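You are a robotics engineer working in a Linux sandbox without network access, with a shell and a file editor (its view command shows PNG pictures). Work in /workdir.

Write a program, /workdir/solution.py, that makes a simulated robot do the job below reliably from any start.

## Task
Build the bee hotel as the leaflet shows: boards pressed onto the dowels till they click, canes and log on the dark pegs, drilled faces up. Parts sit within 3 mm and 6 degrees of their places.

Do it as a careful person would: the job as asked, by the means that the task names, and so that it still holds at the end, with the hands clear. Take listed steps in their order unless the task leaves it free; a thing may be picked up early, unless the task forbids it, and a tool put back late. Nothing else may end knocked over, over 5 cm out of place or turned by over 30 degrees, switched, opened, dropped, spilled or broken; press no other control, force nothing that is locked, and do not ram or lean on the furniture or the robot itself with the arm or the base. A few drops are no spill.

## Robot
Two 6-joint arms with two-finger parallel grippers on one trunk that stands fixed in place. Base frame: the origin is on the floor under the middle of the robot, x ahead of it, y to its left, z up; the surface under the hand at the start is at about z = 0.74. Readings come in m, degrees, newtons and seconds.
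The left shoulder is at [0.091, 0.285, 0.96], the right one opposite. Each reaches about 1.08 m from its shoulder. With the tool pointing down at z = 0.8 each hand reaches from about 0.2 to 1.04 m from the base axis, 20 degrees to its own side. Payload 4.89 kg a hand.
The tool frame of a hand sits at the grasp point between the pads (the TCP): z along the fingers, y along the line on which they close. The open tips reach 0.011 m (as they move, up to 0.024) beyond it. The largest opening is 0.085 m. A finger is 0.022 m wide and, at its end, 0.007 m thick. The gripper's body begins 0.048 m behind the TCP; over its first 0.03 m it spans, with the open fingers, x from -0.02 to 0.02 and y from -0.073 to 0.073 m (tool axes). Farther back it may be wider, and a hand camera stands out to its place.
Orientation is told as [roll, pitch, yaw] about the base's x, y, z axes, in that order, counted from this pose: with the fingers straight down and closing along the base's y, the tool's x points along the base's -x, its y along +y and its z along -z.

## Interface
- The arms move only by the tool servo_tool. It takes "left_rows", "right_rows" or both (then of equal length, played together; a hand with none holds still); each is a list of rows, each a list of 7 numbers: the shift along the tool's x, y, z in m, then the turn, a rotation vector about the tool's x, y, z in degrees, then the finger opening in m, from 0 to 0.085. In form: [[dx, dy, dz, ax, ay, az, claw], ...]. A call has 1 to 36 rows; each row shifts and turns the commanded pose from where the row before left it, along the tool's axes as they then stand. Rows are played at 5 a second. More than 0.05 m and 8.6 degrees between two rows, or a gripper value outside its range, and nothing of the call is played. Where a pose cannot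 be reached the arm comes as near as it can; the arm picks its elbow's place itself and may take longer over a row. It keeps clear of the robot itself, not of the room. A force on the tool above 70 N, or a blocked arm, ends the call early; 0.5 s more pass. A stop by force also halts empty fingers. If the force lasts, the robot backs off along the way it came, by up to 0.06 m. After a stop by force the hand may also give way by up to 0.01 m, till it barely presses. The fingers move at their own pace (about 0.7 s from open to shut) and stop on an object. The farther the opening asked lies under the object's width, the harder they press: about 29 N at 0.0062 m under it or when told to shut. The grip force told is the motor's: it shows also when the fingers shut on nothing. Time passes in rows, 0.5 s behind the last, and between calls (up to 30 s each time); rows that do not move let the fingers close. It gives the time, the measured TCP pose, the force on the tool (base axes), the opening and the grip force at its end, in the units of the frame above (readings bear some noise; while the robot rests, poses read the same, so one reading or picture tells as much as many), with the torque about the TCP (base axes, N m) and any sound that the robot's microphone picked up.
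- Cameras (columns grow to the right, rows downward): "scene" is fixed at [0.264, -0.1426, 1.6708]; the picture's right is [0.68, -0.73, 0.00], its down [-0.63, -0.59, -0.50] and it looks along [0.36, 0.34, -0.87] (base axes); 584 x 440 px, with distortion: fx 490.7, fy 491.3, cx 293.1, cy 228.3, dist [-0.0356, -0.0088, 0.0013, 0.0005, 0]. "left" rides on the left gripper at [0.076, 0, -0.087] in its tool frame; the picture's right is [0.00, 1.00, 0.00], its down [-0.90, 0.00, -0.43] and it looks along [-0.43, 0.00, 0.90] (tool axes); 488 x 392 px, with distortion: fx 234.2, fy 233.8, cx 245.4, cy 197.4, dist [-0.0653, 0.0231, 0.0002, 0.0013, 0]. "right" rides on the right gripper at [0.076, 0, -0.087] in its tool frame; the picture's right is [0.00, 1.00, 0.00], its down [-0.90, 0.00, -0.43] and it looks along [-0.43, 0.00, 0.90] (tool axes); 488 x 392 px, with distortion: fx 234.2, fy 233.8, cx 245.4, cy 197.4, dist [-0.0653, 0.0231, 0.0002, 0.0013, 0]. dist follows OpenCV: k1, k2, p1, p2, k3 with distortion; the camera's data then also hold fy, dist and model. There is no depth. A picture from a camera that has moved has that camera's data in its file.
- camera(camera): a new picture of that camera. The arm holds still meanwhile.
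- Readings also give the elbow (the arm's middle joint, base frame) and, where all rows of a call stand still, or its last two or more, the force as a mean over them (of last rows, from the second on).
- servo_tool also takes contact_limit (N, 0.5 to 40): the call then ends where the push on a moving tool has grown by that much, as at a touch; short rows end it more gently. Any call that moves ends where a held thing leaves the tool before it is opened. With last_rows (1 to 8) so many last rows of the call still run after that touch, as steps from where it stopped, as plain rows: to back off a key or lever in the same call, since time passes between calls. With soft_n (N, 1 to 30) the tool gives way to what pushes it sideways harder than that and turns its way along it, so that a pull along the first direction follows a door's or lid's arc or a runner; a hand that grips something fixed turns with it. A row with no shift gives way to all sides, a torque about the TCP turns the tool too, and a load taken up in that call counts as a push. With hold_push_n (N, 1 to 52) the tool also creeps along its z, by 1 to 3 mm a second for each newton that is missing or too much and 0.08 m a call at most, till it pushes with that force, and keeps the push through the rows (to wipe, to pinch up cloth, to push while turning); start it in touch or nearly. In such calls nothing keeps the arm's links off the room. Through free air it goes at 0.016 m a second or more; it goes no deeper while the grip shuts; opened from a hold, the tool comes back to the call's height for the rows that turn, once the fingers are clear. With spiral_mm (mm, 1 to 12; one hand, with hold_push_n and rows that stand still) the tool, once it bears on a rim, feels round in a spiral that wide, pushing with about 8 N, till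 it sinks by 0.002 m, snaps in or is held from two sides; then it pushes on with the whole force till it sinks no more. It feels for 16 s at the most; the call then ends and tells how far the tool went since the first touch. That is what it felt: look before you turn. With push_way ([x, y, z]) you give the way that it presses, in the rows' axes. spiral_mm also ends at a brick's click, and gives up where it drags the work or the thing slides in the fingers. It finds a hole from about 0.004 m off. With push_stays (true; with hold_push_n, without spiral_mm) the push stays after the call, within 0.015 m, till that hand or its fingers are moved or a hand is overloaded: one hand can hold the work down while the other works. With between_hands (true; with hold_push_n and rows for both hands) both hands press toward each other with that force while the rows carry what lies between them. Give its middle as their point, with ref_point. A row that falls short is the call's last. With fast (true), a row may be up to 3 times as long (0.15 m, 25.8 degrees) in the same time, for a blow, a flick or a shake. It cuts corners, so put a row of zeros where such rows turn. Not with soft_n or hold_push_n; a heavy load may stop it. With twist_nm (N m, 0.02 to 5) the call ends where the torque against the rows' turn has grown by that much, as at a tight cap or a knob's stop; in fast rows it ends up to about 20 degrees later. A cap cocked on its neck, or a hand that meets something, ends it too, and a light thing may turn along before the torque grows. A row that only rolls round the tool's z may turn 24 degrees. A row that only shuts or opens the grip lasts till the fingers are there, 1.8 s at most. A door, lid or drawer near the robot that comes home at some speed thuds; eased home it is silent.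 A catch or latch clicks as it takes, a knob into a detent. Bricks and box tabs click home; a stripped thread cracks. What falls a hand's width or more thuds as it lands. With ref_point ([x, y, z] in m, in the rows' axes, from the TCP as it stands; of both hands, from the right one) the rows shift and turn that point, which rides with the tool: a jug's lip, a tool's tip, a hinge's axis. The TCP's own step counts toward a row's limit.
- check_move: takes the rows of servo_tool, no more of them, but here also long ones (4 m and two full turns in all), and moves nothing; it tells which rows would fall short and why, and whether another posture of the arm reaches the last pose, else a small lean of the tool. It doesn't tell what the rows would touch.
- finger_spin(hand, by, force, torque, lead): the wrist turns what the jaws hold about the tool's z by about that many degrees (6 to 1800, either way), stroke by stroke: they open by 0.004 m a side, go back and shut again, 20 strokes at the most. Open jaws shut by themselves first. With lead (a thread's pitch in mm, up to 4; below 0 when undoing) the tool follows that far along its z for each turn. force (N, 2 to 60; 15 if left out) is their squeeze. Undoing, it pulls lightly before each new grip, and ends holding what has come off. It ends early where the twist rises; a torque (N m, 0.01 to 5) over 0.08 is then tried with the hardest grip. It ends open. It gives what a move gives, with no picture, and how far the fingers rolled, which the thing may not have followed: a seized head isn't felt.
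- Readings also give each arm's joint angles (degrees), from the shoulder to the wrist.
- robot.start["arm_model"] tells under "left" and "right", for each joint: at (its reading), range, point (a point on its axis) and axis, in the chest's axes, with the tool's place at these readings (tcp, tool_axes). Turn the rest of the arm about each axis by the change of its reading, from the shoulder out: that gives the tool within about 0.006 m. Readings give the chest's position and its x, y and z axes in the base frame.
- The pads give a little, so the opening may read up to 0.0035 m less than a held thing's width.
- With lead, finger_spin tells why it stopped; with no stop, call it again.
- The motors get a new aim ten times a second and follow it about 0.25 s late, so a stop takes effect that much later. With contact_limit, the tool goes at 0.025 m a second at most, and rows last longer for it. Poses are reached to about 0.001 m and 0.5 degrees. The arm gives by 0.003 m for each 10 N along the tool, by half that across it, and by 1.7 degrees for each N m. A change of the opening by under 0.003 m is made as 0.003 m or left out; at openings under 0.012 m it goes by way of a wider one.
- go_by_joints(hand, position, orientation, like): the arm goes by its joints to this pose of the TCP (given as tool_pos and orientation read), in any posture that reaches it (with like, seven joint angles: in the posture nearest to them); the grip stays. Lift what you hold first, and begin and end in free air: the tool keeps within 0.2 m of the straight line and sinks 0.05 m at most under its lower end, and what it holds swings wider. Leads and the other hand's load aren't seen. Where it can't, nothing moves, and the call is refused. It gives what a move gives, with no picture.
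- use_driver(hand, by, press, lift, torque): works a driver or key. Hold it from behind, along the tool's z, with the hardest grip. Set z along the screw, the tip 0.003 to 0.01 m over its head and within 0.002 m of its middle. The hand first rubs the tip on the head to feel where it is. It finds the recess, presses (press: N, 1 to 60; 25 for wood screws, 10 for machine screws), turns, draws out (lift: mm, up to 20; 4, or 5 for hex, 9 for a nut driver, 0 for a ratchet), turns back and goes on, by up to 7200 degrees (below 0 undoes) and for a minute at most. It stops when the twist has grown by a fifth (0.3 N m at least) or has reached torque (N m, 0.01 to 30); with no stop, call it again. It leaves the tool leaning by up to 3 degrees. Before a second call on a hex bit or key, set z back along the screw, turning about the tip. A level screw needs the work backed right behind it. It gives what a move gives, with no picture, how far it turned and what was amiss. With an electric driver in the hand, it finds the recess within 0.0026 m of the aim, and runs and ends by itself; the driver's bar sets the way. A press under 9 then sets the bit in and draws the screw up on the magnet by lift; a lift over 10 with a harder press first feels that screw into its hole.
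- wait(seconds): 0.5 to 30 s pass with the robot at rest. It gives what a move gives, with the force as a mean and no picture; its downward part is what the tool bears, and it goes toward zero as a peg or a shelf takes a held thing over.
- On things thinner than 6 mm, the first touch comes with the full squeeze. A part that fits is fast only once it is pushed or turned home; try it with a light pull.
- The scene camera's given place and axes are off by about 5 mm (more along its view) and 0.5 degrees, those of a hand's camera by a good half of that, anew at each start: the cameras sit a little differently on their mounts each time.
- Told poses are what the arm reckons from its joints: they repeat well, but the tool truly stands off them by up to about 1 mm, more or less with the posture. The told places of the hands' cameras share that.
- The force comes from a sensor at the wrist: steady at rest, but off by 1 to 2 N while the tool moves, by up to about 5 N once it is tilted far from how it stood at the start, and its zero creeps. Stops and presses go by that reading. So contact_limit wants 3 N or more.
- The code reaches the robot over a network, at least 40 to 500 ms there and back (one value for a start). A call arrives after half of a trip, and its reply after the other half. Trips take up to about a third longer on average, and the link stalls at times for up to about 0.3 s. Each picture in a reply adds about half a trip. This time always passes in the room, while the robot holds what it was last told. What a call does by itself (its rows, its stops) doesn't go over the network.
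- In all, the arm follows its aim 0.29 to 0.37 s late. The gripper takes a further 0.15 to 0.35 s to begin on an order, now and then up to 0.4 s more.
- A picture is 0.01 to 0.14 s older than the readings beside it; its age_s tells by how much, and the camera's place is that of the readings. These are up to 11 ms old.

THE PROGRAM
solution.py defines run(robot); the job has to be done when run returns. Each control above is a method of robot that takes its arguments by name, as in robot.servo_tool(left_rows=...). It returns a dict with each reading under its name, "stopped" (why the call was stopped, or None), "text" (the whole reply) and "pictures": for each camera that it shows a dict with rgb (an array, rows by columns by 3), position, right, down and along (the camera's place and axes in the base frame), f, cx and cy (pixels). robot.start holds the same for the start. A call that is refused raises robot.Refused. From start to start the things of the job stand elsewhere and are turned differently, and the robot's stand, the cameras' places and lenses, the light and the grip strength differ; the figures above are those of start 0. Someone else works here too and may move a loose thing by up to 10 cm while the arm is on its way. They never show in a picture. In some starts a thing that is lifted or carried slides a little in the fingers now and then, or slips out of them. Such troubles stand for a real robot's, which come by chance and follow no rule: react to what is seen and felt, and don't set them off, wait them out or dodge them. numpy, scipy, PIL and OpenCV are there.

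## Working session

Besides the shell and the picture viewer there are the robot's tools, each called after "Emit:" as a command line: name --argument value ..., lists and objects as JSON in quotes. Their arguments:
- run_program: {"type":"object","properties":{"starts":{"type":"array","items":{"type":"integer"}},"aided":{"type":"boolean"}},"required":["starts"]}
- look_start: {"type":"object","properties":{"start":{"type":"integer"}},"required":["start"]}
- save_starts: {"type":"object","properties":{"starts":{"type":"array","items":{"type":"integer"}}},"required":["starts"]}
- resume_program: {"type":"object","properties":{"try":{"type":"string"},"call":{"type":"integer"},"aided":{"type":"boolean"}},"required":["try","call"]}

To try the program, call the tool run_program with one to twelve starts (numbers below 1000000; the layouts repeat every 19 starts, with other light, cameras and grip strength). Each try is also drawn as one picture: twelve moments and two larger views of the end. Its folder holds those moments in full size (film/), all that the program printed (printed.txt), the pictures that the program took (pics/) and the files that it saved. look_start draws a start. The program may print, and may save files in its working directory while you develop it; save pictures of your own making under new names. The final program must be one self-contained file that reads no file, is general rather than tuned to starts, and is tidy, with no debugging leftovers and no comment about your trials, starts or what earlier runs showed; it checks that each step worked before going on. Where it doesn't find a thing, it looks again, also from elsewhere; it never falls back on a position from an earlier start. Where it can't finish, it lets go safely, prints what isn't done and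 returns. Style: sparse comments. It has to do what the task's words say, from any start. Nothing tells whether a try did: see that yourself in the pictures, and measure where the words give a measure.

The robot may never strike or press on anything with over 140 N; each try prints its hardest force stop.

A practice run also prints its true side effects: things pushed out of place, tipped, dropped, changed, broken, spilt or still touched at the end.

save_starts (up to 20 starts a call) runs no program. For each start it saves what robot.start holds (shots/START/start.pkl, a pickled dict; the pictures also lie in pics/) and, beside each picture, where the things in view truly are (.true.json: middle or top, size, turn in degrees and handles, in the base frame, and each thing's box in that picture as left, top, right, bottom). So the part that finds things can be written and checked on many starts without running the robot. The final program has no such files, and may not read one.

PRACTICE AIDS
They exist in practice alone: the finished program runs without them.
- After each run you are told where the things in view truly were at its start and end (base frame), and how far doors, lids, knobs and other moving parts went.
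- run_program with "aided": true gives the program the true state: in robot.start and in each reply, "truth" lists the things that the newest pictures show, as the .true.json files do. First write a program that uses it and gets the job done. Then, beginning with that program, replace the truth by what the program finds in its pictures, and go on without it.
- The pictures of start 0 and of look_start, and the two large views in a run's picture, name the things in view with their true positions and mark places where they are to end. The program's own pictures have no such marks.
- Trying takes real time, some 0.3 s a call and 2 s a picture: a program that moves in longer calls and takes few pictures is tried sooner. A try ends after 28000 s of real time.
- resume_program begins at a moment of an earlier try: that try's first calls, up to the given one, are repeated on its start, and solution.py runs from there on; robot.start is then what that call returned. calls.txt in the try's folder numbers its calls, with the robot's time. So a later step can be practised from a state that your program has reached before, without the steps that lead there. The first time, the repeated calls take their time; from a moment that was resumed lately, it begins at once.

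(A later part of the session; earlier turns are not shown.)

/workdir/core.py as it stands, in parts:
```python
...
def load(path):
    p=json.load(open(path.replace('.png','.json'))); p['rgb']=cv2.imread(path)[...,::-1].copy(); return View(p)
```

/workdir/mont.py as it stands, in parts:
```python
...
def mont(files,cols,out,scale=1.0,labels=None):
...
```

```bash
cd /workdir && cat src/e_job.py
```

```text
# ---------------------------------------------------------------- the job

SLACK = 18
TRIES = 6
FLOOR_FACE = -78.5
LOOKOUTS = {
    "right": ((0.6, -0.02, 0, 0), (0.8, -0.02, 0, 0), (0.8, -0.24, 0, 0), (0.6, -0.24, 0, 0)),
    "left": ((0.58, 0.42, 60, 10), (0.78, 0.42, 60, 10), (0.8, 0.34, 0, 0), (0.8, 0.12, 0, 0), (0.6, 0.12, 0, 0), (0.6, 0.34, 0, 0)),
}

Grasp = collections.namedtuple("Grasp", "cost arm thing hold")


def levelled(T, like):
    """The pose like, moved and turned on the level as far as T is."""
    R = turn("z", heading((T[:3, :3] @ like[:3, :3].T)[:, 0]))
    return pose((*T[:2, 3], like[2, 3]), R @ like[:3, :3])


class Job:
    def __init__(self, robot):
        self.left, self.right = Arm(robot, "left"), Arm(robot, "right")
        self.hotel, self.clutter = None, None
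        self.loose, self.built, self.near_hotel = [], [], False

    # ------------------------------------------------------------ getting about

    def travel(self, arm, T):
        """Goes up, over everything and down to T, with the other arm and the leaflet out of the way."""
        other = self.right if arm is self.left else self.left
        if np.linalg.norm(other.T[:3, 3] - other.rest[:3, 3]) > 0.02:
            other.fly(other.rest)
        arm.fly(arm.above(T))
        if arm.T[2, 3] > T[2, 3] + 3 * MM:
            arm.lower(T)

    def views(self, arm, poses):
        return [self.travel(arm, T) or arm.look() for T in poses if T is not None]

    # ------------------------------------------------------------ finding things

    def survey(self):
        """Looks over the bench for the hotel and for all parts that are not built in."""
        for shift, yaw in ((0, 0), (0.05, 30), (-0.05, -30)):
            views = []
            for arm in (self.right, self.left):
                arm.claw = arm.claw if arm.load else OPEN
                poses = [pose((x - abs(shift), y - shift, 1.05), facing(yaw + a, lean)) for x, y, a, lean in LOOKOUTS[arm.name]]
                views += self.views(arm, poses)
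            first = self.hotel is None
            if not self.find_hotel(views[4:] if first else views, BENCH) or first and not self.calibrate(views[4:], views[:4]):
                continue
            self.clutter, self.loose = clutter(views), []
            wanted = collections.Counter(step.kind for step in STEPS[len(self.built):])
            for kind, count in wanted.items():
                self.loose += detect(kind, count, views, [self.hotel] + self.loose)
            if len(self.loose) == wanted.total():
                return
        if self.hotel is None:
            raise Trouble("the back board is not to be seen")

    def find_hotel(self, views, area):
        """Finds the hotel by its red ridge post and its outline."""
        last = self.hotel or Thing("back", pose((TABLE + PLATE) * UP))
        poses = [T for _, T in candidates(last, COLOURS["roof"], views, area, 5)] + [last.T] * bool(self.hotel)
        fits = [fit(Thing("back", T, shape=last.shape), views, reaches=(6, 4, 3, 2)) for T in poses]
        note("find_hotel", [round(r[1], 2) for r in fits])  #dev
        T, share = max(fits, key=lambda f: f[1], default=(None, 0))
        if share > 0.55:
            self.hotel = Thing("back", levelled(T, last.T), shape=last.shape)
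        return share > 0.55

    def calibrate(self, left_views, right_views):
        """Corrects the poses of both hand cameras on the back board."""
        sights = [self.left.viewpoint(self.hotel.T[:3, 3], yaw, 0.25, lean) for yaw, lean in ((-75, 0), (0, -12), (0, 15), (90, 0))]
        for arm, views, free in ((self.left, self.views(self.left, sights) + left_views, RESTING), (self.right, right_views, RESTING / 1000)):
            T, share = fit(self.hotel, views, free=free, reaches=(8, 6, 4, 3, 2, 1.5), calibrate=True)
            note("calibrate", arm.name, show(T), share, tshow(arm.fix))  #dev
            if share > 0.6:
                self.hotel.T = levelled(T, self.hotel.T)
                continue
            arm.fix[:] = np.eye(4)
            if arm is self.left:
                self.hotel = None
                return False
        return True

    def sight_hotel(self, view, step=None):
        """Takes the hotel's pose from a view of the left hand. Returns whether it still stands about where it stood."""
        newest = [Thing(step.kind, self.hotel.T @ step.place)] if step else []
        T, share = refit(self.hotel, [view], self.loose + newest)
        note("hotel", show(T), share)  #dev
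        if share < 0.55:
            middle = self.hotel.T[:3, 3]
            views = self.views(self.left, [self.left.viewpoint(middle, yaw, 0.33) for yaw in (-45, 0, 45)])
            if not self.find_hotel(views, middle[:2] + [[-0.26], [0.26]]):
                raise Trouble("the hotel is not where it was")
            return False
        moved = apart(self.hotel.shape, self.hotel.T, T)
        self.hotel.T = levelled(T, self.hotel.T)
        return moved < 4 * MM

    def within(self, P):
        cells = ((P[:, :2] - BENCH[0]) / CELL).astype(int).clip(0, np.array(self.clutter.shape) - 1)
        return self.clutter[tuple(cells.T)]

    def bare_spots(self):
        spots = grid(BENCH, TABLE, 0.015).reshape(-1, 3)
        return spots[(self.within(spots) < -0.025) & (np.linalg.norm(spots - self.hotel.T[:3, 3], axis=1) > 0.13)]

    def gauge_load(self):
        """Measures the left hand's load against bare table, and grips it anew if little of it is left in the fingers."""
        arm = self.left
        T = arm.above(arm.T)
        eye, foot = (T @ MOUNT)[:3, 3], (T @ arm.load.H)[:3, 3]
        behind = eye + (foot - eye) * (eye[2] - TABLE) / (eye[2] - foot[2])
        spots = self.bare_spots()
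        costs = np.linalg.norm(spots - behind, axis=1) + 6 * np.maximum(self.within(spots), -0.05)
        poses = (shifted(T, P - behind) for P in spots[np.argsort(costs)])
        self.travel(arm, next((W for W in poses if W[0, 3] < LANE and arm.reaches(W)), T))
        arm.gauge(arm.look())

    # ------------------------------------------------------------ fetching

    def cost(self, arm, T, width, thing=None):
        """How awkward a grasp pose is; inf where it is out of reach or the hand has no room."""
        if not arm.reaches(T, raised(T, 0.135)):
            return np.inf
        hand = gripper(width + SLACK, True)
        near = [t for t in self.loose + [self.hotel] if t is not thing and np.linalg.norm(t.middle - T[:3, 3]) < 0.25]
        P = apply(T, hand.wire)
        room = min([gap(hand, T, t.shape, t.T) for t in near] + [P[:, 2].min() - TABLE])
        if room < 2 * MM:
            return np.inf
        inside = self.within(P)
        risk = np.mean((inside > 0) & (P[:, 2] < TABLE + 0.1 + inside))
        spare, _, roll = arm.posture(raised(T, 0.135))
        lean = angle(T[:3, 2], -UP)
        return abs(roll) / 120 + lean / 20 + max(0.008 - room, 0) * 300 + max(0.04 - spare, 0) * 20 + risk * 10

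    def grasps(self, things, arms, holds):
        """All workable grasps, the best first."""
        found = []
        for thing, arm, grip in itertools.product(things, arms, holds):
            for spin in turns(thing.kind):
                cost = self.cost(arm, thing.T @ spin @ grip, SIZE[thing.kind][1], thing)
                if np.isfinite(cost):
                    found.append(Grasp(cost, arm, thing, spin @ grip))
        return sorted(found, key=lambda g: g.cost)

    def pick(self, grasp, grip):
        _, arm, thing, tool = grasp
        width = SIZE[thing.kind][1] * MM
        arm.claw = min(width + SLACK * MM, OPEN)
        self.travel(arm, arm.above(thing.T @ tool))
        T, share = refit(thing, [arm.look()], self.loose + [self.hotel])
        note("pick", arm.name, thing.kind, show(T), share, tshow(inv(thing.T) @ T))  #dev
        if share < 0.48 or np.linalg.norm(T[:3, 3] - thing.T[:3, 3]) > 0.01:
            raise Trouble(f"the {thing.kind} is not where it was")
        thing.T = levelled(T, thing.T)
        arm.go(arm.above(thing.T @ tool))
        arm.lower(thing.T @ tool)
        arm.grip(0)
        if abs(arm.opening - width) > 4 * MM:
            raise Trouble(f"the {arm.name} hand did not get hold of the {thing.kind}")
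        arm.load = Load(thing.kind, nudge(twist(inv(arm.T) @ thing.T @ tool) * [1, 0, 1, 0, 1, 0]) @ inv(grip))
        self.loose.remove(thing)
        note("gripped", arm.opening * 1000, arm.force)  #dev
        arm.go(raised(arm.T, 0.03), pace=0.008)
        arm.go(arm.above(arm.T))
        arm.gauge(arm.look())

    def set_down(self, arm):
        """Stands the load on a free spot of the table from which the left hand can take it."""
        kind, H = arm.load
        width, corners = SIZE[kind][1], SHAPES[kind].wire[::5]
        options = []
        for P in self.bare_spots():
            for yaw in (0, -40, 40, -80, 80, 180):
                T = flat(*P, heading(P - arm.base) + yaw)
                if arm.reaches(raised(T, 0.135) @ inv(H)) and self.left.reaches(raised(T, 0.135) @ hold(kind, 20), spare=0.04):
                    room = -self.within(apply(T, corners)).max()
                    far = np.linalg.norm(P - self.hotel.T[:3, 3]) + np.linalg.norm(P - arm.T[:3, 3])
                    if room > 0.015:
                        options.append((far - 10 * min(room, 0.045) + abs(arm.posture(T @ inv(H))[2]) / 500, T))
        for _, T in sorted(options, key=lambda o: o[0]):
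            thing = Thing(kind, T)
            if min(gap(thing.shape, T, t.shape, t.T) for t in self.loose + [self.hotel]) < 0.028:
                continue
            if np.isfinite(self.cost(arm, T @ inv(H), width)) and self.grasps([thing], [self.left], [hold(kind, 28)]):
                break
        else:
            raise Trouble(f"there is no room to stand the {kind}")
        note("set_down", show(T))  #dev
        self.travel(arm, raised(T, 0.012) @ inv(H))
        arm.feel(0.02, 3)
        thing.T = levelled(arm.T @ H, T)
        arm.release(0.016)
        self.loose.append(thing)
        arm.go(arm.above(arm.T), pace=0.02)

    def fetch(self, step):
        """Gets a part for the step into the left hand, by way of the table where it stands too far off."""
        for _ in range(3):
            things = [t for t in self.loose if t.kind == step.kind]
            if not things:
                raise Trouble(f"no {step.kind} is to be seen")
            grip = hold(step.kind, step.depth, step.along)
            flip = min((0, 180), key=lambda a: abs(self.left.posture(self.hotel.T @ step.place @ flat(0, 0, 0, a) @ grip)[2]))
            grip = hold(step.kind, step.depth, -step.along if flip else step.along)
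            direct = self.grasps(things, [self.left], [grip])
            if direct:
                return self.pick(direct[0], grip)
            for leans in ((0,), (-15, 15), (-30, 30), (-45, 45)):
                holds = [hold(step.kind, 28, 0, lean) for lean in leans]
                options = [(g, h) for h in holds for g in self.grasps(things, [self.left, self.right], [h])]
                if options:
                    break
            else:
                raise Trouble(f"the {step.kind} is out of reach")
            grasp, grip = min(options, key=lambda o: o[0].cost)
            self.pick(grasp, grip)
            self.set_down(grasp.arm)
        raise Trouble(f"the {step.kind} could not be brought near")

    # ------------------------------------------------------------ building

    def goal(self, step, height=0.0, aside=0.0, change=np.eye(4)):
        """The left tool's pose with its load that high over its place."""
        H = self.left.load.H
        poses = [self.hotel.T @ pose(aside * step.aside + height * UP) @ change @ step.place @ flat(0, 0, 0, a) @ inv(H) for a in (0, 180)]
        if step.along:
            return min(poses, key=lambda T: (T[:3, 3] @ self.hotel.T[:3, 1]))
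        return min(poses, key=lambda T: abs(self.left.posture(T)[2]))

    def height(self):
        """How high the left hand's load is over the back board."""
        return (self.left.T @ self.left.load.H)[2, 3] - self.hotel.T[2, 3]

    def approach(self, step, height):
        """Brings the load down to that height beside its place, looking at it and at the hotel on the way."""
        arm, gauged = self.left, 0
        for _ in range(TRIES):
            self.travel(arm, arm.above(self.goal(step, 0, 1)))
            for low in (False, True):
                if low:
                    arm.go(arm.above(self.goal(step, 0, 1)))
                    arm.lower(self.goal(step, height, 1))
                view = arm.look()
                if gauged < 2 and arm.gauge(view, anew=False):
                    note("SLID")  #dev
                    self.gauge_load()
                    gauged += 1
                    break
                if not self.sight_hotel(view):
                    break
            else:
                return
        raise Trouble("the hotel does not stand still")

    def tip_in(self, step):
        """Dips one lower edge of a block into the frame, sets it against the floor board and rights the block."""
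        arm, first = self.left, step.place[0, 3] < 0

        def tipped(x, y, z, degrees):
            edge = pose(np.array([x, FLOOR_FACE + y, z]) * MM, turn("x", degrees))
            return self.goal(step, change=edge @ pose((0, 0.0235 - step.place[1, 3], 0)))

        x = 3 if first else -1.5
        arm.go(tipped(3, 3, 75, 7), pace=0.008)
        arm.align(tipped(x, 3, 73, 7), arm.load.H[:3, 3])
        arm.go(tipped(x, 3, 66, 7), pace=0.004, contact_limit=6)
        arm.go(*[tipped(x, -0.5 - k / 2, 66, 7 - 1.75 * k) for k in range(5)], pace=0.004)
        note("tipped", arm.force)  #dev
        arm.go(tipped(x, -2.5, 50, 0), pace=0.004, contact_limit=8)
        arm.go(tipped(-1.5 if first else -1, -2, 30, 0), pace=0.004, contact_limit=8)

    def insert(self, step):
        """Sets the load in its place, or lets it sink there from where the fingers run out of room."""
        arm = self.left
        hand = gripper(SIZE[step.kind][1] + 5, True)
        free = next(z for z in np.arange(0, 0.06, MM) if gap(hand, self.goal(step, z), self.hotel.shape, self.hotel.T) > 0.9 * MM)
        entry = 0.076 if step.kind == "block" else max(free, PIN + 0.005)
        self.approach(step, entry + 0.002)
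        if step.kind == "block":
            self.tip_in(step)
        else:
            arm.align(self.goal(step, entry, -0.1 * step.blind), arm.load.H[:3, 3])
            note("aligned", tshow(inv(self.goal(step, entry) @ arm.load.H) @ arm.T @ arm.load.H), "free", free)  #dev
        if not step.blind:
            end, enough = free or -0.004, max(free + 0.003, 0.008)
            arm.feel(self.height() - end, 6)
            note("felt", 1, self.height() * 1000, arm.force)  #dev
            if self.height() > enough:
                arm.push(10, spiral_mm=3)
                note("spiral", self.height() * 1000, arm.force)  #dev
            if self.height() > enough:
                arm.feel(self.height() - end, 8)
            if self.height() > enough:
                raise Trouble(f"the {step.kind} does not go in")
        arm.release(0.005)
        arm.move(raised(arm.T, (step.depth + 5) * MM), pace=0.008)
        return free < 2 * MM

    def fingers_at(self, place, x, y, z, opening=0, degrees=0):
        """The left tool's pose with the finger tips at that point (mm) of a place's frame."""
        T = self.hotel.T @ place @ pose(np.array([x, y, z]) * MM + tip(opening * MM) * UP)
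        return min((T @ flat(0, 0, 0, degrees + a) @ pose(R=DOWN) for a in (0, 180)), key=lambda T: abs(self.left.posture(T)[2]))

    def touch(self, step):
        """Sets the shut fingers on the part's top. Returns the tool's pose for a part that is home."""
        arm = self.left
        options = [self.fingers_at(step.place, 0, y, SIZE[step.kind][2], 0, a) for y in (0, -6, 6) for a in (0, 90)]
        T = next((T for T in options if gap(gripper(0, True), T, self.hotel.shape, self.hotel.T) > 1.5 * MM), options[0])
        arm.grip(0)
        arm.go(raised(T, max(arm.T[2, 3] - T[2, 3], 0.022)))
        if not arm.feel(arm.T[2, 3] - T[2, 3] + 0.005):
            raise Trouble(f"the {step.kind} is not felt in its place")
        note("press touch", (arm.T[2, 3] - T[2, 3]) * 1000)  #dev
        return T

    def square_up(self, step, way):
        """Brings a board that stands on its dowels flush with the row of canes: at one end, or at its face for way 0."""
        arm, side = self.left, np.sign(step.aside[1])
        if way:
            opening, y, start, end = 9, -8 * side, 66 * way, 56.5 * way
        else:
            width = 43 if side > 0 else 30
            opening, y, start, end = width + 20, (5 - width / 2) * side, 0, 0
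        arm.go(raised(arm.T, 0.025), pace=0.01)
        arm.claw = opening * MM
        arm.go(self.fingers_at(step.place, start, y, 105, opening))
        arm.lower(self.fingers_at(step.place, start, y, 52, opening))
        if way:
            arm.move(self.fingers_at(step.place, end, y, 52, opening), pace=0.002, contact_limit=8)
            arm.move(self.fingers_at(step.place, start, y, 52, opening), pace=0.004)
        else:
            arm.grip((width - 2) * MM)
            arm.grip(opening * MM)
        arm.go(raised(arm.T, 0.06), pace=0.02)
        self.sight_hotel(arm.look(), step)

    def press(self, step):
        """Presses a board till it clicks, any other part lightly, and feels whether it is home."""
        arm = self.left
        T = self.touch(step)
        for way in (0, 1, -1, 0) if step.blind else ():
            if arm.T[2, 3] - T[2, 3] > 0.005:
                self.square_up(step, way)
                T = self.touch(step)
        if arm.T[2, 3] - T[2, 3] > 0.009:
            raise Trouble(f"the {step.kind} stands too high")
        for force in (28, 40) if step.kind in DOWEL_SPAN else (10,) if arm.T[2, 3] - T[2, 3] > MM else ():
            arm.push(force)
            note("pressed", force, (arm.T[2, 3] - T[2, 3]) * 1000, arm.snaps)  #dev
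            if arm.snaps:
                break
        proud = arm.T[2, 3] - T[2, 3]
        arm.move(raised(arm.T, 0.03), pace=0.01)
        if proud > 2 * MM or step.kind in DOWEL_SPAN and not arm.snaps and proud > 0.5 * MM:
            raise Trouble(f"the {step.kind} is not home")

    def seated(self, step):
        """Looks whether the step's part stands in its place."""
        arm = self.left
        arm.claw = OPEN
        for yaw in (None, -30, 30):
            T = arm.T if yaw is None else arm.viewpoint(self.hotel.T[:3, 3] + 0.07 * UP, yaw, 0.17)
            if T is None:
                continue
            self.travel(arm, arm.above(T))
            view = arm.look()
            if not self.sight_hotel(view, step):
                continue
            thing = Thing(step.kind, self.hotel.T @ step.place, TABLE + PLATE)
            T, share = fit(thing, [view], [self.hotel], SEATED, thing.T)
            note("seated", tshow(inv(thing.T) @ T), share, apart(thing.shape, thing.T, T) * 1000, true_load(arm, thing))  #dev
            if share > 0.5 and apart(thing.shape, thing.T, T) < 4 * MM:
                return True
        return False

    def recover(self, step):
        """Gets the hands clear and looks anew. Returns whether the step's part is in the hotel."""
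        for arm in (self.left, self.right):
            if not arm.load:
                arm.grip(max(arm.opening + 0.004, 0.016) if arm.opening < 0.06 else arm.opening)
            arm.move(raised(arm.T, 0.03), pace=0.008)
            arm.move(arm.above(arm.T))
        if self.right.load:
            self.set_down(self.right)
        if self.left.load:
            self.gauge_load()
            return False
        if self.near_hotel and self.seated(step):
            return True
        self.survey()
        return False

    def carry_out(self, step):
        inside, trouble = False, None
        for _ in range(TRIES):
            try:
                if trouble:
                    inside = self.recover(step)
                if not inside:
                    self.near_hotel = False
                    if not self.left.load:
                        self.fetch(step)
                    self.near_hotel, self.left.snaps = True, 0
                    bottomed = self.insert(step)
                if inside or not bottomed or step.kind in DOWEL_SPAN:
                    self.press(step)
                if not self.seated(step):
                    raise Trouble(f"the {step.kind} is not in its place")
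                self.hotel.shape = self.hotel.shape.joined(SHAPES[step.kind], step.place)
                self.built.append(step)
                return
            except Trouble as error:
                trouble = error
                print(f"part {len(self.built) + 1}: {trouble}")
                note("TROUBLE", trouble)  #dev
                stop_here()  #dev
        raise trouble

    def build(self):
        if self.hotel is None:
            self.survey()
        for step in STEPS[len(self.built):]:
            checkpoint(self)  #dev
            self.carry_out(step)

    def finish(self):
        """Stands down what is still held and takes the hands away."""
        for arm in (self.left, self.right):
            try:
                if arm.load:
                    self.set_down(arm)
                arm.fly(arm.rest)
            except Trouble as trouble:
                print(trouble)


def run(robot):
    robot = Spy(robot)  #dev
    job = Job(robot)
    restore(job)  #dev
    try:
        job.build()
    except (Trouble, robot.Refused) as trouble:
        print(f"Stopped: {trouble}. Not built in:", ", ".join(step.kind for step in STEPS[len(job.built):]))
    else:
        print("The bee hotel is built.")
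    job.finish()
```

```bash
cd /workdir && cat dev.py lib.py res.sh build.sh exp8.py exp10.py; cat summ.py
```

```text
import json as _json
def load_view(path,opening=0.085,fix=None):
    p=_json.load(open(path.replace('.png','.json'))); p['rgb']=cv2.imread(path)[...,::-1].copy()
    u,_,v=np.linalg.svd(np.array([p['right'],p['down'],p['along']],float).T)
    return View(p,pose(p['position'],u@v)@inv(MOUNT),gripper(round(opening/MM)),np.eye(4) if fix is None else fix)
def pack(v):
    return dict(rgb=v.rgb.astype(np.uint8),f=v.focal[0],fy=v.focal[1],cx=v.centre[0],cy=v.centre[1],dist=v.dist,tool=v.tool,fix=v.fix.copy())
def unpack(p,opening=85): return View(p,p['tool'],gripper(opening),p['fix'])
def from_truth(t):
    kind=[k for k in SHAPES if k in t['name']][0]
    c=t['centre']
    if kind=='back': return Thing(kind,flat(c[0],c[1],TABLE+PLATE,t['yaw']))
    return Thing(kind,flat(c[0],c[1],t['foot_top_z'][0],t['yaw']+(90 if kind=='side' else 0)),0.772 if kind in DOWEL_SPAN else t['foot_top_z'][0])
def overlay(view,things,scale=2,others=None,crop=None):
    im=cv2.resize(view.rgb.astype(np.uint8)[...,::-1],None,fx=scale,fy=scale,interpolation=cv2.INTER_CUBIC)
    for t in things:
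        P,D=view.edges(t.shape,t.T,[(o.shape,o.T) for o in (others or things) if o is not t],t.floor)
        if len(P):
            for p in (view.project(apply(t.T,P))+.5)*scale: cv2.circle(im,(int(p[0]),int(p[1])),scale//4,(255,255,0),-1)
    if crop: im=im[crop[1]*scale:crop[3]*scale,crop[0]*scale:crop[2]*scale]
    return im
def show(T):
    e=Rotation.from_matrix(T[:3,:3]).as_euler('xyz',degrees=True)
    return '[%.1f %.1f %.1f | %.2f %.2f %.2f]'%(*T[:3,3]*1000,*e)
def tshow(T):
    v=twist(T); return '[%.2f %.2f %.2f | %.2f %.2f %.2f]'%(*v[:3]*1000,*np.degrees(v[3:]))
_LOG=None
def note(*a):
    print(*[round(x,3) if isinstance(x,(float,np.floating)) else x for x in a],file=_LOG,flush=True)
def log_reply(arm,reply):
    extra=[l[:110].replace('the force on the tool changed by as much as was asked; the commanded pose now lies on the r','touch') for l in reply['text'].split('\n') if l and not l.startswith(('left','right','clock','chest'))]
    if extra: note('      >',reply.get('clock'),arm.name,extra)

import pickle as _pickle, os as _os, time as _time
RESUME=None
class Spy:
    calls=0; truth=None
    def __init__(s,r): global _LOG; _LOG=open('log.txt','w'); Spy.tl=open('truth.jsonl','w'); s._r=r; s.start=r.start; s.Refused=r.Refused
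    def __getattr__(s,n):
        f=getattr(s._r,n)
        def g(**k):
            Spy.calls+=1; o=f(**k)
            if n=='camera':
                Spy.truth=o.get('truth'); Spy.pic=Spy.calls
                if Spy.truth: Spy.tl.write(_json.dumps(dict(call=Spy.calls,clock=o.get('clock'),position=list(map(float,o['pictures'][k['camera']]['position'])),truth=Spy.truth),default=lambda x:np.asarray(x).tolist())+'\n'); Spy.tl.flush()
            return o
        return g
def true_load(arm,thing):
    if not Spy.truth: return ''
    c=[t for t in Spy.truth if thing.kind in t['name']]
    if not c: return ''
    t=min(c,key=lambda t:np.linalg.norm(t['centre']-thing.middle))
    d=(t['centre']-thing.middle)@thing.T[:3,:3]*1000
    return 'true %s tilt %s'%(np.round(d,1),t['tilt']) if np.linalg.norm(d)<40 else ''
def checkpoint(job):
    st=dict(calls=Spy.calls,hotel=job.hotel.T,n=len(job.built),loose=[(t.kind,t.T,t.floor) for t in job.loose],clutter=job.clutter.astype(np.float16),fix=(job.left.fix,job.right.fix),claw=job.left.claw)
    _pickle.dump(st,open('state_%02d.pkl'%len(job.built),'wb')); note('checkpoint',len(job.built),'call',Spy.calls,STEPS[len(job.built)].kind,'cpu %.0f'%_time.process_time())
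    if len(job.built)>=STOPAT: raise SystemExit('stop')
def restore(job):
    if not RESUME: return
    st=_pickle.load(open(RESUME,'rb')); Spy.calls=st['calls']
    job.built=list(STEPS[:st['n']]); sh=SHAPES['back']
    for s in job.built: sh=sh.joined(SHAPES[s.kind],s.place)
    job.hotel=Thing('back',st['hotel'],shape=sh); job.loose=[Thing(*t) for t in st['loose']]; job.clutter=st['clutter'].astype(np.float32)
    job.left.fix[:],job.right.fix[:]=st['fix']; job.left.claw=st['claw']

MAXTROUBLE=99; STOPAT=99
def stop_here():
    global MAXTROUBLE
    MAXTROUBLE-=1
    if MAXTROUBLE<0: raise SystemExit('too many troubles')
import glob as _g
for _f in sorted(_g.glob('/workdir/src/*.py'))+['/workdir/dev.py']: exec(compile(open(_f).read(),_f,'exec'))
from mont import mont
from truth import truth
import glob,time,pickle
np.set_printoptions(suppress=True,precision=4,linewidth=160)
#!/bin/bash
# res.sh run step maxtrouble stopat
cd /workdir; printf "RESUME='/workdir/runs/$1/state_%02d.pkl'; MAXTROUBLE=${3:-99}; STOPAT=${4:-99}\n" $2 > tmp/res.py; ./build.sh dev.py tmp/res.py; grep "checkpoint $2 " runs/$1/*.txt -h; date
#!/bin/bash
cd /workdir; cat src/*.py "$@" > solution.py
def tt(kind):
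    return [(t['centre'],t['tilt']) for t in Spy.truth if kind in t['name'] and np.linalg.norm(np.array(t['centre'])[:2]-JOB.hotel.T[:2,3])<0.1]
def run(robot):
    global JOB
    robot=Spy(robot); JOB=job=Job(robot); restore(job); step=STEPS[5]; arm=job.left
    job.fetch(step); job.approach(step,0.034)
    side=np.sign(step.aside[1]); TH=13
    def at(x,y,z,th=TH):
        c=pose((x*MM,step.place[1,3]+y*MM,z*MM),turn('x',-side*th))@pose((0,-step.place[1,3],0))
        return job.goal(step,change=c)
    arm.go(at(0,0,32),pace=0.01)
    for x,y in ((0,0),(0,1),(0,2),(0,-1),(0,-2),(0,-3),(1,0),(2,0),(-1,0),(-2,0),(0,0)):
        arm.align(at(x,y,20),arm.load.H[:3,3])
        off=(inv(job.hotel.T@step.place)@arm.T@arm.load.H)[:3,3]*1000
        t=arm.feel(0.018,4); print(x,y,np.round(off,1),t,'h %.1f'%(job.height()*1000),arm.force)
        if (x,y)==(0,0) and 'first' in dir(): break
        first=1
        arm.move(raised(arm.T,0.02-job.height()),pace=0.004)
    arm.look(); print(tt('cross'),tt('back'))
    arm.release(0.003); arm.look(); print(arm.opening,tt('cross'))
    arm.move(arm.T@pose((0,0,-0.025)),pace=0.006); arm.look(); print(tt('cross'))
    robot.wait(seconds=5); arm.look(); print(tt('cross'))
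    job.square_up(step,0); arm.look(); print(tt('cross'))
    job.press(step); print(job.seated(step))
def run(robot):
    robot=Spy(robot); job=Job(robot); restore(job)
    rng=np.random.default_rng(int(robot.start['left_tool_pos'][0]*1e4))
    if job.hotel is None: job.survey()
    print(show(job.hotel.T),[t['centre'] for t in Spy.truth if 'back' in t['name']],tshow(job.left.fix),tshow(job.right.fix),len(job.loose))
    def shots(name,spots):
        views=[];tr={}
        def take(arm,poses):
            for T in poses:
                if T is None: continue
                try: job.travel(arm,T)
                except Trouble as e: print(e); continue
                views.append(pack(arm.look()))
                for t in Spy.truth: tr[(t['name'],tuple(t['centre']))]=t
        for arm in (job.right,job.left):
            arm.claw=OPEN
            take(arm,[pose((x,y,1.05),facing(a,lean)) for x,y,a,lean in LOOKOUTS[arm.name]])
        for P in spots:
            arm=job.left if P[1]>0 else job.right
            take(arm,[arm.viewpoint(P,yaw,0.3,lean) for yaw,lean in ((-70,10),(0,-15),(70,10))])
        _pickle.dump(dict(views=views,truth=list(tr.values()),spots=spots,hotel=job.hotel.T,n=len(job.built),loose=[(t.kind,t.T,t.floor) for t in job.loose]),open(name,'wb'))
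    kinds=list(rng.permutation(['cane','cane','cross','side','block','log','roof','cane','cross']))
    kinds=[k for k in kinds if any(t.kind==k for t in job.loose)]
    for batch in range(3):
        spots=[]
        for kind in kinds[batch*3:batch*3+3]:
            grip=hold(kind,28)
            g=job.grasps([t for t in job.loose if t.kind==kind],[job.left,job.right],[grip])
            if not g: continue
            arm=g[0].arm
            try:
                job.pick(g[0],grip)
                goal=job.hotel.T[:3,3] if arm is job.left else np.array([0.7,0.08,0])
                T=pose((*goal[:2],arm.T[2,3]),turn('z',rng.uniform(-50,50))@arm.T[:3,:3])
                rows=[]; play=arm.play; arm.play=lambda r,**k: rows.extend(r); arm.move(T); arm.play=play
                k=rng.integers(0,len(rows)); arm.load=None
                arm.read(robot.servo_tool(**{arm.name+'_rows':[[*map(float,r),0.0 if i<k-2 else 0.08] for i,r in enumerate(rows)]}))
                arm.claw=0.08; P=g[0].thing.middle+(goal-g[0].thing.middle)*k/len(rows); P[2]=0.77; spots.append(P); print(kind,k,len(rows),np.round(P,2))
            except Trouble as e:
                print(e); arm.load=None; arm.grip(0.06); arm.move(arm.above(arm.T))
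        shots(f'drop{batch}.pkl',spots)
import sys,re,glob
for d in sorted(sum([glob.glob('runs/'+a+'*') for a in sys.argv[1:]],[])):
    out=[];n=-1;mins={}
    for l in open(d+'/log.txt'):
        w=l.split()
        if not w: continue
        if w[0]=='checkpoint': n=int(w[1])
        def mn(k,v):
            if v<mins.get(k,(9,))[0]: mins[k]=(v,n)
        if w[0]=='hotel': mn('hotel',float(w[-1]))
        if w[0]=='pick': mn('pick',float(l.split(']')[1].split()[0]))
        if w[0]=='seated': mn('seated',float(l.split(']')[1].split()[0]))
        if w[0]=='load' and w[1]=='anew':
            mn('load',float(l.split(']')[1].split()[0]))
            z=float(w[4])
            if abs(z)>2.8: out.append(f'{n}:z{z:.0f}')
        if w[0]=='TROUBLE': out.append(f'{n}:!'+' '.join(w[1:])[:60])
        if w[0]=='SLID': out.append(f'{n}:SLID')
        if w[0]=='find_hotel' : out.append(f'{n}:find')
        if w[0]=='set_down': out.append(f'{n}:relay')
        if w[0]=='spiral': out.append(f'{n}:sp{last:.0f}>{float(w[1]):.0f}')
        if w[0]=='felt': last=float(w[2])
        if w[0]=='press' and float(w[2])>2.5: out.append(f'{n}:touch{float(w[2]):.0f}')
        if w[0]=='pressed' and w[1]=='40': out.append(f'{n}:p40')
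        if w[0]=='>' and 'thud' in l: out.append(f'{n}:THUD')
    print(d[5:],'n=%d'%n,mins,'\n   ',', '.join(out))
```

```bash
cd /workdir && cat runs/026_start13/log.txt | head -60; cat runs/026_start13/printed.txt | head; ls runs/026_start13 runs/026_start13/pics | head -80; cat mont.py truth.py
```

```text
find_hotel [0.79, 0.33, 0.31, 0.35, 0.37]
calibrate left [664.1 100.1 751.6 | -0.28 0.23 -92.60] 0.709 [0.69 2.76 7.49 | 0.41 0.17 0.41]
calibrate right [664.1 100.1 752.0 | 0.00 0.00 -92.59] 0.872 [-4.16 -0.06 1.66 | -0.15 -0.20 0.08]
candidate cane [699.8 -306.1 752.2 | -0.01 0.01 4.00] 0.236 0.869
candidate cane [698.5 -258.1 752.2 | -0.02 -0.01 4.00] 0.235 0.91
candidate cane [696.6 -209.8 752.2 | -0.02 0.02 4.00] 0.233 0.821
candidate cane [651.9 -307.2 752.2 | -0.01 -0.01 4.00] 0.233 0.792
candidate cane [649.1 -211.2 752.3 | -0.01 -0.01 0.00] 0.223 0.84
candidate cane [744.5 -208.5 752.2 | -0.02 0.04 4.00] 0.223 0.79
candidate cane [650.4 -259.5 752.2 | -0.01 0.00 4.00] 0.22 0.886
candidate cane [628.3 -216.5 752.1 | -0.00 -0.00 4.00] 0.091 0.456
candidate cane [633.3 -258.4 752.0 | -0.01 -0.01 12.00] 0.068 0.546
candidate cane [626.5 -292.5 752.0 | 0.00 0.00 8.00] 0.057 0.407
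candidate cross [649.0 253.2 747.9 | 0.01 0.00 92.00] 0.425 0.862
candidate cross [588.9 250.6 748.2 | 0.01 0.01 92.20] 0.423 0.795
candidate cross [708.9 255.4 747.6 | 0.02 0.00 91.83] 0.388 0.843
candidate cross [571.9 108.3 748.1 | -0.00 -0.00 87.30] 0.199 0.503
candidate cross [795.3 166.9 748.0 | -0.01 -0.00 87.42] 0.193 0.389
candidate cross [570.8 82.6 748.0 | -0.00 -0.01 87.85] 0.176 0.389
candidate side [665.1 -78.9 748.6 | 0.02 -0.01 160.81] 0.564 0.97
candidate side [645.6 -135.5 748.4 | 0.01 -0.01 160.77] 0.562 0.925
candidate side [613.7 613.6 747.9 | 0.00 0.01 -1.73] 0.071 0.423
candidate side [569.0 614.5 748.0 | 0.00 -0.01 -1.08] 0.071 0.47
candidate side [596.7 614.0 748.0 | 0.00 0.00 -0.74] 0.07 0.488
candidate block [533.4 -229.5 740.5 | -0.00 0.00 72.20] 0.448 0.815
candidate block [521.2 -225.5 740.4 | -0.00 0.00 71.23] 0.258 0.522
candidate block [529.6 -241.7 740.2 | -0.01 -0.00 71.87] 0.228 0.511
candidate block [545.7 -233.6 740.4 | 0.00 0.00 72.14] 0.201 0.501
candidate block [516.6 -237.8 740.2 | 0.00 -0.00 71.70] 0.142 0.358
candidate log [990.1 205.9 740.1 | -0.00 -0.00 8.00] 0.102 0.294
candidate log [584.8 78.1 739.7 | -0.00 -0.01 4.00] 0.099 0.307
candidate log [586.5 106.8 739.7 | -0.00 -0.02 12.00] 0.097 0.349
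candidate log [975.4 202.4 740.0 | -0.00 -0.00 4.00] 0.095 0.297
candidate roof [754.1 432.2 748.3 | 0.02 0.01 62.00] 0.513 0.629
candidate roof [812.4 402.4 747.7 | 0.01 -0.00 62.06] 0.513 0.721
candidate roof [846.2 73.8 747.7 | 0.00 -0.01 106.75] 0.072 0.422
candidate roof [860.0 35.0 748.1 | 0.01 0.00 111.17] 0.063 0.406
candidate roof [733.3 362.4 748.1 | 0.00 0.00 84.08] 0.057 0.353
find_hotel [0.86, 0.36, 0.34, 0.29, 0.3, 0.85]
candidate cane [702.1 -307.2 752.2 | -0.02 0.01 -0.00] 0.284 0.843
candidate cane [653.9 -308.5 752.3 | -0.01 0.02 -0.00] 0.274 0.931
candidate cane [699.1 -211.2 752.2 | -0.03 0.01 -0.00] 0.271 0.93
candidate cane [700.5 -259.2 752.1 | -0.03 0.01 -0.00] 0.262 0.92
candidate cane [651.2 -212.4 752.3 | -0.03 0.02 -0.00] 0.261 0.908
candidate cane [747.2 -209.7 751.9 | -0.04 0.04 -0.00] 0.257 0.811
candidate cane [652.7 -260.6 752.4 | -0.02 0.01 -0.00] 0.256 0.958
candidate cane [851.1 39.2 752.3 | 0.01 -0.01 8.00] 0.06 0.653
candidate cane [657.8 -235.7 752.0 | -0.01 0.00 4.00] 0.057 0.356
candidate cane [698.3 -237.6 751.9 | -0.01 -0.02 4.00] 0.047 0.452
candidate cross [651.4 252.2 748.1 | 0.02 -0.00 92.13] 0.469 0.766
candidate cross [711.1 254.4 747.4 | 0.00 0.01 92.35] 0.422 0.858
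candidate cross [591.5 250.4 747.8 | 0.01 0.01 92.21] 0.402 0.691
candidate cross [987.7 222.4 747.9 | 0.00 -0.00 22.06] 0.156 0.313
candidate cross [958.8 207.1 748.0 | 0.00 -0.00 29.49] 0.123 0.418
candidate cross [925.5 241.4 748.2 | 0.01 -0.01 67.79] 0.1 0.4
candidate side [667.9 -80.0 748.1 | 0.01 -0.00 160.90] 0.609 0.919
candidate side [648.1 -136.7 747.9 | 0.01 0.00 160.85] 0.591 0.929
candidate side [641.9 597.3 748.0 | 0.00 -0.00 -0.21] 0.074 0.588
candidate side [660.0 597.2 747.9 | 0.00 -0.00 -0.09] 0.071 0.61
candidate side [672.8 596.6 748.2 | -0.00 -0.00 -0.71] 0.069 0.636
[666.6 99.1 752.0 | 0.00 0.00 -92.47] [[0.667, 0.104, 0.796]] [0.69 2.76 7.49 | 0.41 0.17 0.41] [-4.16 -0.06 1.66 | -0.15 -0.20 0.08] 17
cane 1 12 [ 0.66 -0.28  0.77]
roof 1 11 [0.75 0.4  0.77]
cane 2 10 [ 0.74 -0.15  0.77]
log 0 10 [ 0.84 -0.21  0.77]
cross 2 8 [0.62 0.21 0.77]
cane 7 10 [ 0.69 -0.01  0.77]
block 5 6 [0.64 0.11 0.77]
cross 4 9 [0.69 0.19 0.77]
side 0 8 [ 0.65 -0.14  0.77]
runs/026_start13:
calls.txt
drop0.pkl
drop1.pkl
drop2.pkl
film
film.png
log.txt
pics
printed.txt
solution.py
truth.jsonl

runs/026_start13/pics:
000_left.json
000_left.png
000_right.json
000_right.png
000_scene.json
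000_scene.png
005_right.json
005_right.png
008_right.json
008_right.png
012_right.json
012_right.png
015_right.json
015_right.png
020_left.json
020_left.png
024_left.json
024_left.png
028_left.json
028_left.png
031_left.json
031_left.png
035_left.json
035_left.png
038_left.json
038_left.png
042_left.json
042_left.png
046_left.json
046_left.png
049_left.json
049_left.png
053_left.json
053_left.png
058_right.json
058_right.png
062_right.json
062_right.png
065_right.json
065_right.png
069_right.json
069_right.png
074_left.json
074_left.png
077_left.json
077_left.png
081_left.json
081_left.png
084_left.json
084_left.png
088_left.json
088_left.png
091_left.json
091_left.png
096_right.json
096_right.png
104_right.json
104_right.png
110_left.json
110_left.png
118_left.json
118_left.png
124_right.json
124_right.png
131_right.json
131_right.png
import cv2, numpy as np, sys
def mont(files,cols,out,scale=1.0,labels=None):
    ims=[cv2.imread(f) if isinstance(f,str) else f for f in files]
    h=max(i.shape[0] for i in ims); w=max(i.shape[1] for i in ims)
    rows=(len(ims)+cols-1)//cols
    M=np.zeros((rows*h,cols*w,3),np.uint8)
    for k,i in enumerate(ims):
        i=i.copy()
        cv2.putText(i,str(labels[k]) if labels else str(k),(5,20),0,0.6,(0,255,255),2)
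        M[k//cols*h:k//cols*h+i.shape[0],k%cols*w:k%cols*w+i.shape[1]]=i
    if scale!=1: M=cv2.resize(M,None,fx=scale,fy=scale,interpolation=cv2.INTER_AREA if scale<1 else cv2.INTER_CUBIC)
    cv2.imwrite(out,M)
import json,glob
def truth(s):
    seen={}
    for c in ('scene','left','right'):
        for t in json.load(open(f'shots/{s}/pics/000_{c}.true.json'))['things']:
            seen[(t['name'],tuple(t['centre']))]=t
    return [seen[k] for k in sorted(seen)]
```

```bash
cd /workdir && cat > t18.py <<'E'
from lib import *
for d in sorted(glob.glob('runs/026*')):
    for b in range(3):
        try: D=pickle.load(open(f'{d}/drop{b}.pkl','rb'))
        except Exception as e: print(d,b,e); continue
        print(d,b,len(D['views']),np.round(D['spots'],2).tolist())
        if b==2:
            for t in sorted(D['truth'],key=lambda t:t['name']): print('    ',t['name'],np.round(t['centre'],3),t.get('yaw'),t.get('tilt'),t.get('size'),t.get('foot_top_z'))
    break
print(D['truth'][0])
E
python3 t18.py
```

```text
runs/026_start10 0 19 [[0.68, 0.24, 0.77], [0.75, 0.34, 0.77], [0.7, -0.15, 0.77]]
runs/026_start10 1 19 [[0.66, 0.15, 0.77], [0.71, 0.15, 0.77], [0.7, -0.06, 0.77]]
runs/026_start10 2 16 [[0.68, 0.4, 0.77], [0.61, 0.12, 0.77]]
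     back board [0.677 0.209 0.796] 106.0 0 [0.159, 0.181, 0.112] [0.74, 0.852]
     bamboo cane [0.662 0.013 0.748] 19.0 90 [0.018, 0.018, 0.085] [0.737, 0.76]
     bamboo cane [ 0.704 -0.105  0.794] -90.0 0 [0.018, 0.018, 0.085] [0.752, 0.837]
     bamboo cane [ 0.704 -0.134  0.794] -81.0 0 [0.018, 0.018, 0.085] [0.752, 0.837]
     bamboo cane [ 0.752 -0.057  0.794] -90.0 0 [0.018, 0.018, 0.085] [0.752, 0.837]
     bamboo cane [ 0.752 -0.105  0.794] -90.0 0 [0.018, 0.018, 0.085] [0.752, 0.837]
     cross board [0.621 0.283 0.76 ] -123.0 115 [0.095, 0.012, 0.07] [0.74, 0.781]
     cross board [0.733 0.406 0.783] -97.0 0 [0.095, 0.012, 0.07] [0.748, 0.818]
     cross board [0.771 0.407 0.801] -99.0 0 [0.095, 0.012, 0.07] [0.766, 0.836]
     drilled block [0.585 0.09  0.782] 149.0 0 [0.047, 0.047, 0.085] [0.74, 0.825]
     drilled block [ 0.802 -0.218  0.782] 73.0 0 [0.047, 0.047, 0.085] [0.74, 0.825]
     drilled log [0.629 0.007 0.782] -86.0 0 [0.044, 0.044, 0.085] [0.74, 0.825]
     roof board [0.68  0.426 0.816] -121.0 0 [0.1, 0.012, 0.1] [0.766, 0.866]
     roof board [0.737 0.549 0.798] -125.0 0 [0.1, 0.012, 0.1] [0.748, 0.848]
     side board [0.728 0.111 0.775] -92.0 0 [0.012, 0.104, 0.07] [0.74, 0.81]
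     side board [0.753 0.001 0.783] -88.0 0 [0.012, 0.104, 0.07] [0.748, 0.818]
{'name': 'back board', 'centre': [0.677, 0.209, 0.796], 'size': [0.159, 0.181, 0.112], 'yaw': 106.0, 'tilt': 0, 'foot_top_z': [0.74, 0.852]}
```

```bash
cd /workdir && grep -h "calibrate" runs/026_*/log.txt; for d in runs/026_*; do head -1 $d/printed.txt; done; head -50 runs/026_start13/calls.txt | cut -c1-200; cat runs/026_start13/pics/042_left.json; python3 - <<'E'
from lib import *
fs=sorted(glob.glob('runs/026_start13/pics/0[0-5]?_left.png'))[1:]
mont(fs,4,'tmp/m.png',labels=[f[-12:] for f in fs])
E
```

```text
calibrate left [677.5 209.7 752.2 | 0.14 0.02 105.67] 0.837 [-0.76 0.32 2.94 | -0.04 0.02 -0.14]
calibrate right [677.5 209.7 752.0 | -0.00 -0.00 105.67] 0.75 [5.52 1.62 1.87 | -0.30 0.17 0.26]
calibrate left [813.2 236.9 752.6 | 0.14 -0.02 82.04] 0.894 [-1.12 0.93 -2.55 | -0.32 -0.23 -0.19]
calibrate right [813.2 236.9 752.0 | 0.00 -0.00 82.04] 0.879 [1.93 1.56 -6.34 | -0.35 0.16 0.35]
calibrate left [664.1 100.1 751.6 | -0.28 0.23 -92.60] 0.709 [0.69 2.76 7.49 | 0.41 0.17 0.41]
calibrate right [664.1 100.1 752.0 | 0.00 0.00 -92.59] 0.872 [-4.16 -0.06 1.66 | -0.15 -0.20 0.08]
calibrate left [646.1 116.3 752.8 | 0.05 0.09 102.57] 0.905 [-1.16 -1.08 -1.14 | -0.34 -0.20 -0.16]
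calibrate right [646.1 116.3 752.0 | -0.00 -0.00 102.58] 0.841 [0.68 -1.59 4.59 | -0.47 -0.08 0.28]
calibrate left [819.1 183.9 750.9 | 0.22 0.03 101.71] 0.873 [0.33 -0.86 -1.74 | -0.29 0.19 -0.02]
calibrate right [819.1 183.9 752.0 | 0.00 -0.00 101.70] 0.852 [2.59 -1.37 4.27 | -0.03 0.18 -0.25]
calibrate left [688.7 325.4 752.0 | 0.17 -0.03 78.57] 0.845 [-1.33 -1.67 -4.57 | 0.05 -0.07 0.16]
calibrate right [688.7 325.4 752.0 | 0.00 -0.00 78.56] 0.899 [1.45 1.45 -2.62 | -0.03 -0.45 0.02]
calibrate left [626.6 205.9 752.0 | 0.10 0.00 -0.16] 0.84 [-1.83 -0.73 -6.00 | -0.13 0.14 -0.09]
calibrate right [626.6 205.9 752.0 | -0.00 -0.00 -0.16] 0.87 [2.45 2.03 -1.42 | -0.05 -0.33 0.05]
calibrate left [812.5 305.2 752.1 | 0.09 0.02 112.30] 0.904 [1.15 -0.18 3.63 | -0.25 0.06 -0.08]
calibrate right [812.5 305.2 752.0 | -0.00 -0.00 112.30] 0.858 [-0.37 -0.86 2.45 | 0.00 -0.08 0.14]
[677.5 209.7 752.0 | 0.00 0.00 105.67] [[0.677, 0.209, 0.796]] [-0.76 0.32 2.94 | -0.04 0.02 -0.14] [5.52 1.62 1.87 | -0.30 0.17 0.26] 17
[813.4 236.9 752.0 | 0.00 0.00 82.12] [[0.813, 0.237, 0.796]] [-1.12 0.93 -2.55 | -0.32 -0.23 -0.19] [1.93 1.56 -6.34 | -0.35 0.16 0.35] 17
[666.6 99.1 752.0 | 0.00 0.00 -92.47] [[0.667, 0.104, 0.796]] [0.69 2.76 7.49 | 0.41 0.17 0.41] [-4.16 -0.06 1.66 | -0.15 -0.20 0.08] 17
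[646.6 116.2 752.0 | 0.00 0.00 102.61] [[0.646, 0.117, 0.796]] [-1.16 -1.08 -1.14 | -0.34 -0.20 -0.16] [0.68 -1.59 4.59 | -0.47 -0.08 0.28] 17
[819.1 183.9 752.0 | 0.00 0.00 101.70] [[0.819, 0.183, 0.796]] [0.33 -0.86 -1.74 | -0.29 0.19 -0.02] [2.59 -1.37 4.27 | -0.03 0.18 -0.25] 17
[688.7 325.4 752.0 | 0.00 0.00 78.56] [[0.689, 0.326, 0.796]] [-1.33 -1.67 -4.57 | 0.05 -0.07 0.16] [1.45 1.45 -2.62 | -0.03 -0.45 0.02] 17
[626.6 205.9 752.0 | 0.00 0.00 -0.16] [[0.626, 0.206, 0.796]] [-1.83 -0.73 -6.00 | -0.13 0.14 -0.09] [2.45 2.03 -1.42 | -0.05 -0.33 0.05] 17
[812.5 305.2 752.0 | 0.00 0.00 112.30] [[0.812, 0.305, 0.796]] [1.15 -0.18 3.63 | -0.25 0.06 -0.08] [-0.37 -0.86 2.45 | 0.00 -0.08 0.14] 17
1 2.6 s servo_tool
2 5.2 s servo_tool
3 6.3 s wait
4 6.4 s camera
5 8.9 s servo_tool
6 10.0 s wait
7 10.2 s camera
8 13.0 s servo_tool
9 14.2 s wait
10 14.3 s camera
11 16.7 s servo_tool
12 17.9 s wait
13 18.0 s camera
14 20.4 s servo_tool
15 23.6 s servo_tool
16 24.7 s wait
17 24.9 s camera
18 27.1 s servo_tool
19 28.3 s wait
20 28.4 s camera
21 31.8 s servo_tool
22 33.0 s wait
23 33.1 s camera
24 35.9 s servo_tool
25 37.0 s wait
26 37.2 s camera
27 39.6 s servo_tool
28 40.8 s wait
29 40.9 s camera
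30 43.3 s servo_tool
31 44.5 s wait
32 44.6 s camera
33 56.6 s servo_tool
34 57.7 s wait
35 57.9 s camera
36 61.5 s servo_tool
37 62.6 s wait
38 62.8 s camera
39 64.8 s servo_tool
40 65.9 s wait
41 66.1 s camera
42 70.1 s servo_tool
43 71.2 s wait
44 71.4 s camera
45 104.9 s servo_tool
46 107.9 s servo_tool
47 109.0 s wait
48 109.2 s camera
49 111.4 s servo_tool
50 112.5 s wait
{"position": [0.6776, 0.1685, 0.9909], "right": [0.9726, -0.2323, -0.0063], "down": [-0.2071, -0.8791, 0.4294], "along": [-0.1053, -0.4162, -0.9031], "f": 234.2, "cx": 245.4, "cy": 197.4, "fy": 233.8, "dist": [-0.0653, 0.0231, 0.0002, 0.0013, 0], "model": "radial", "age_s": 0.113}
```

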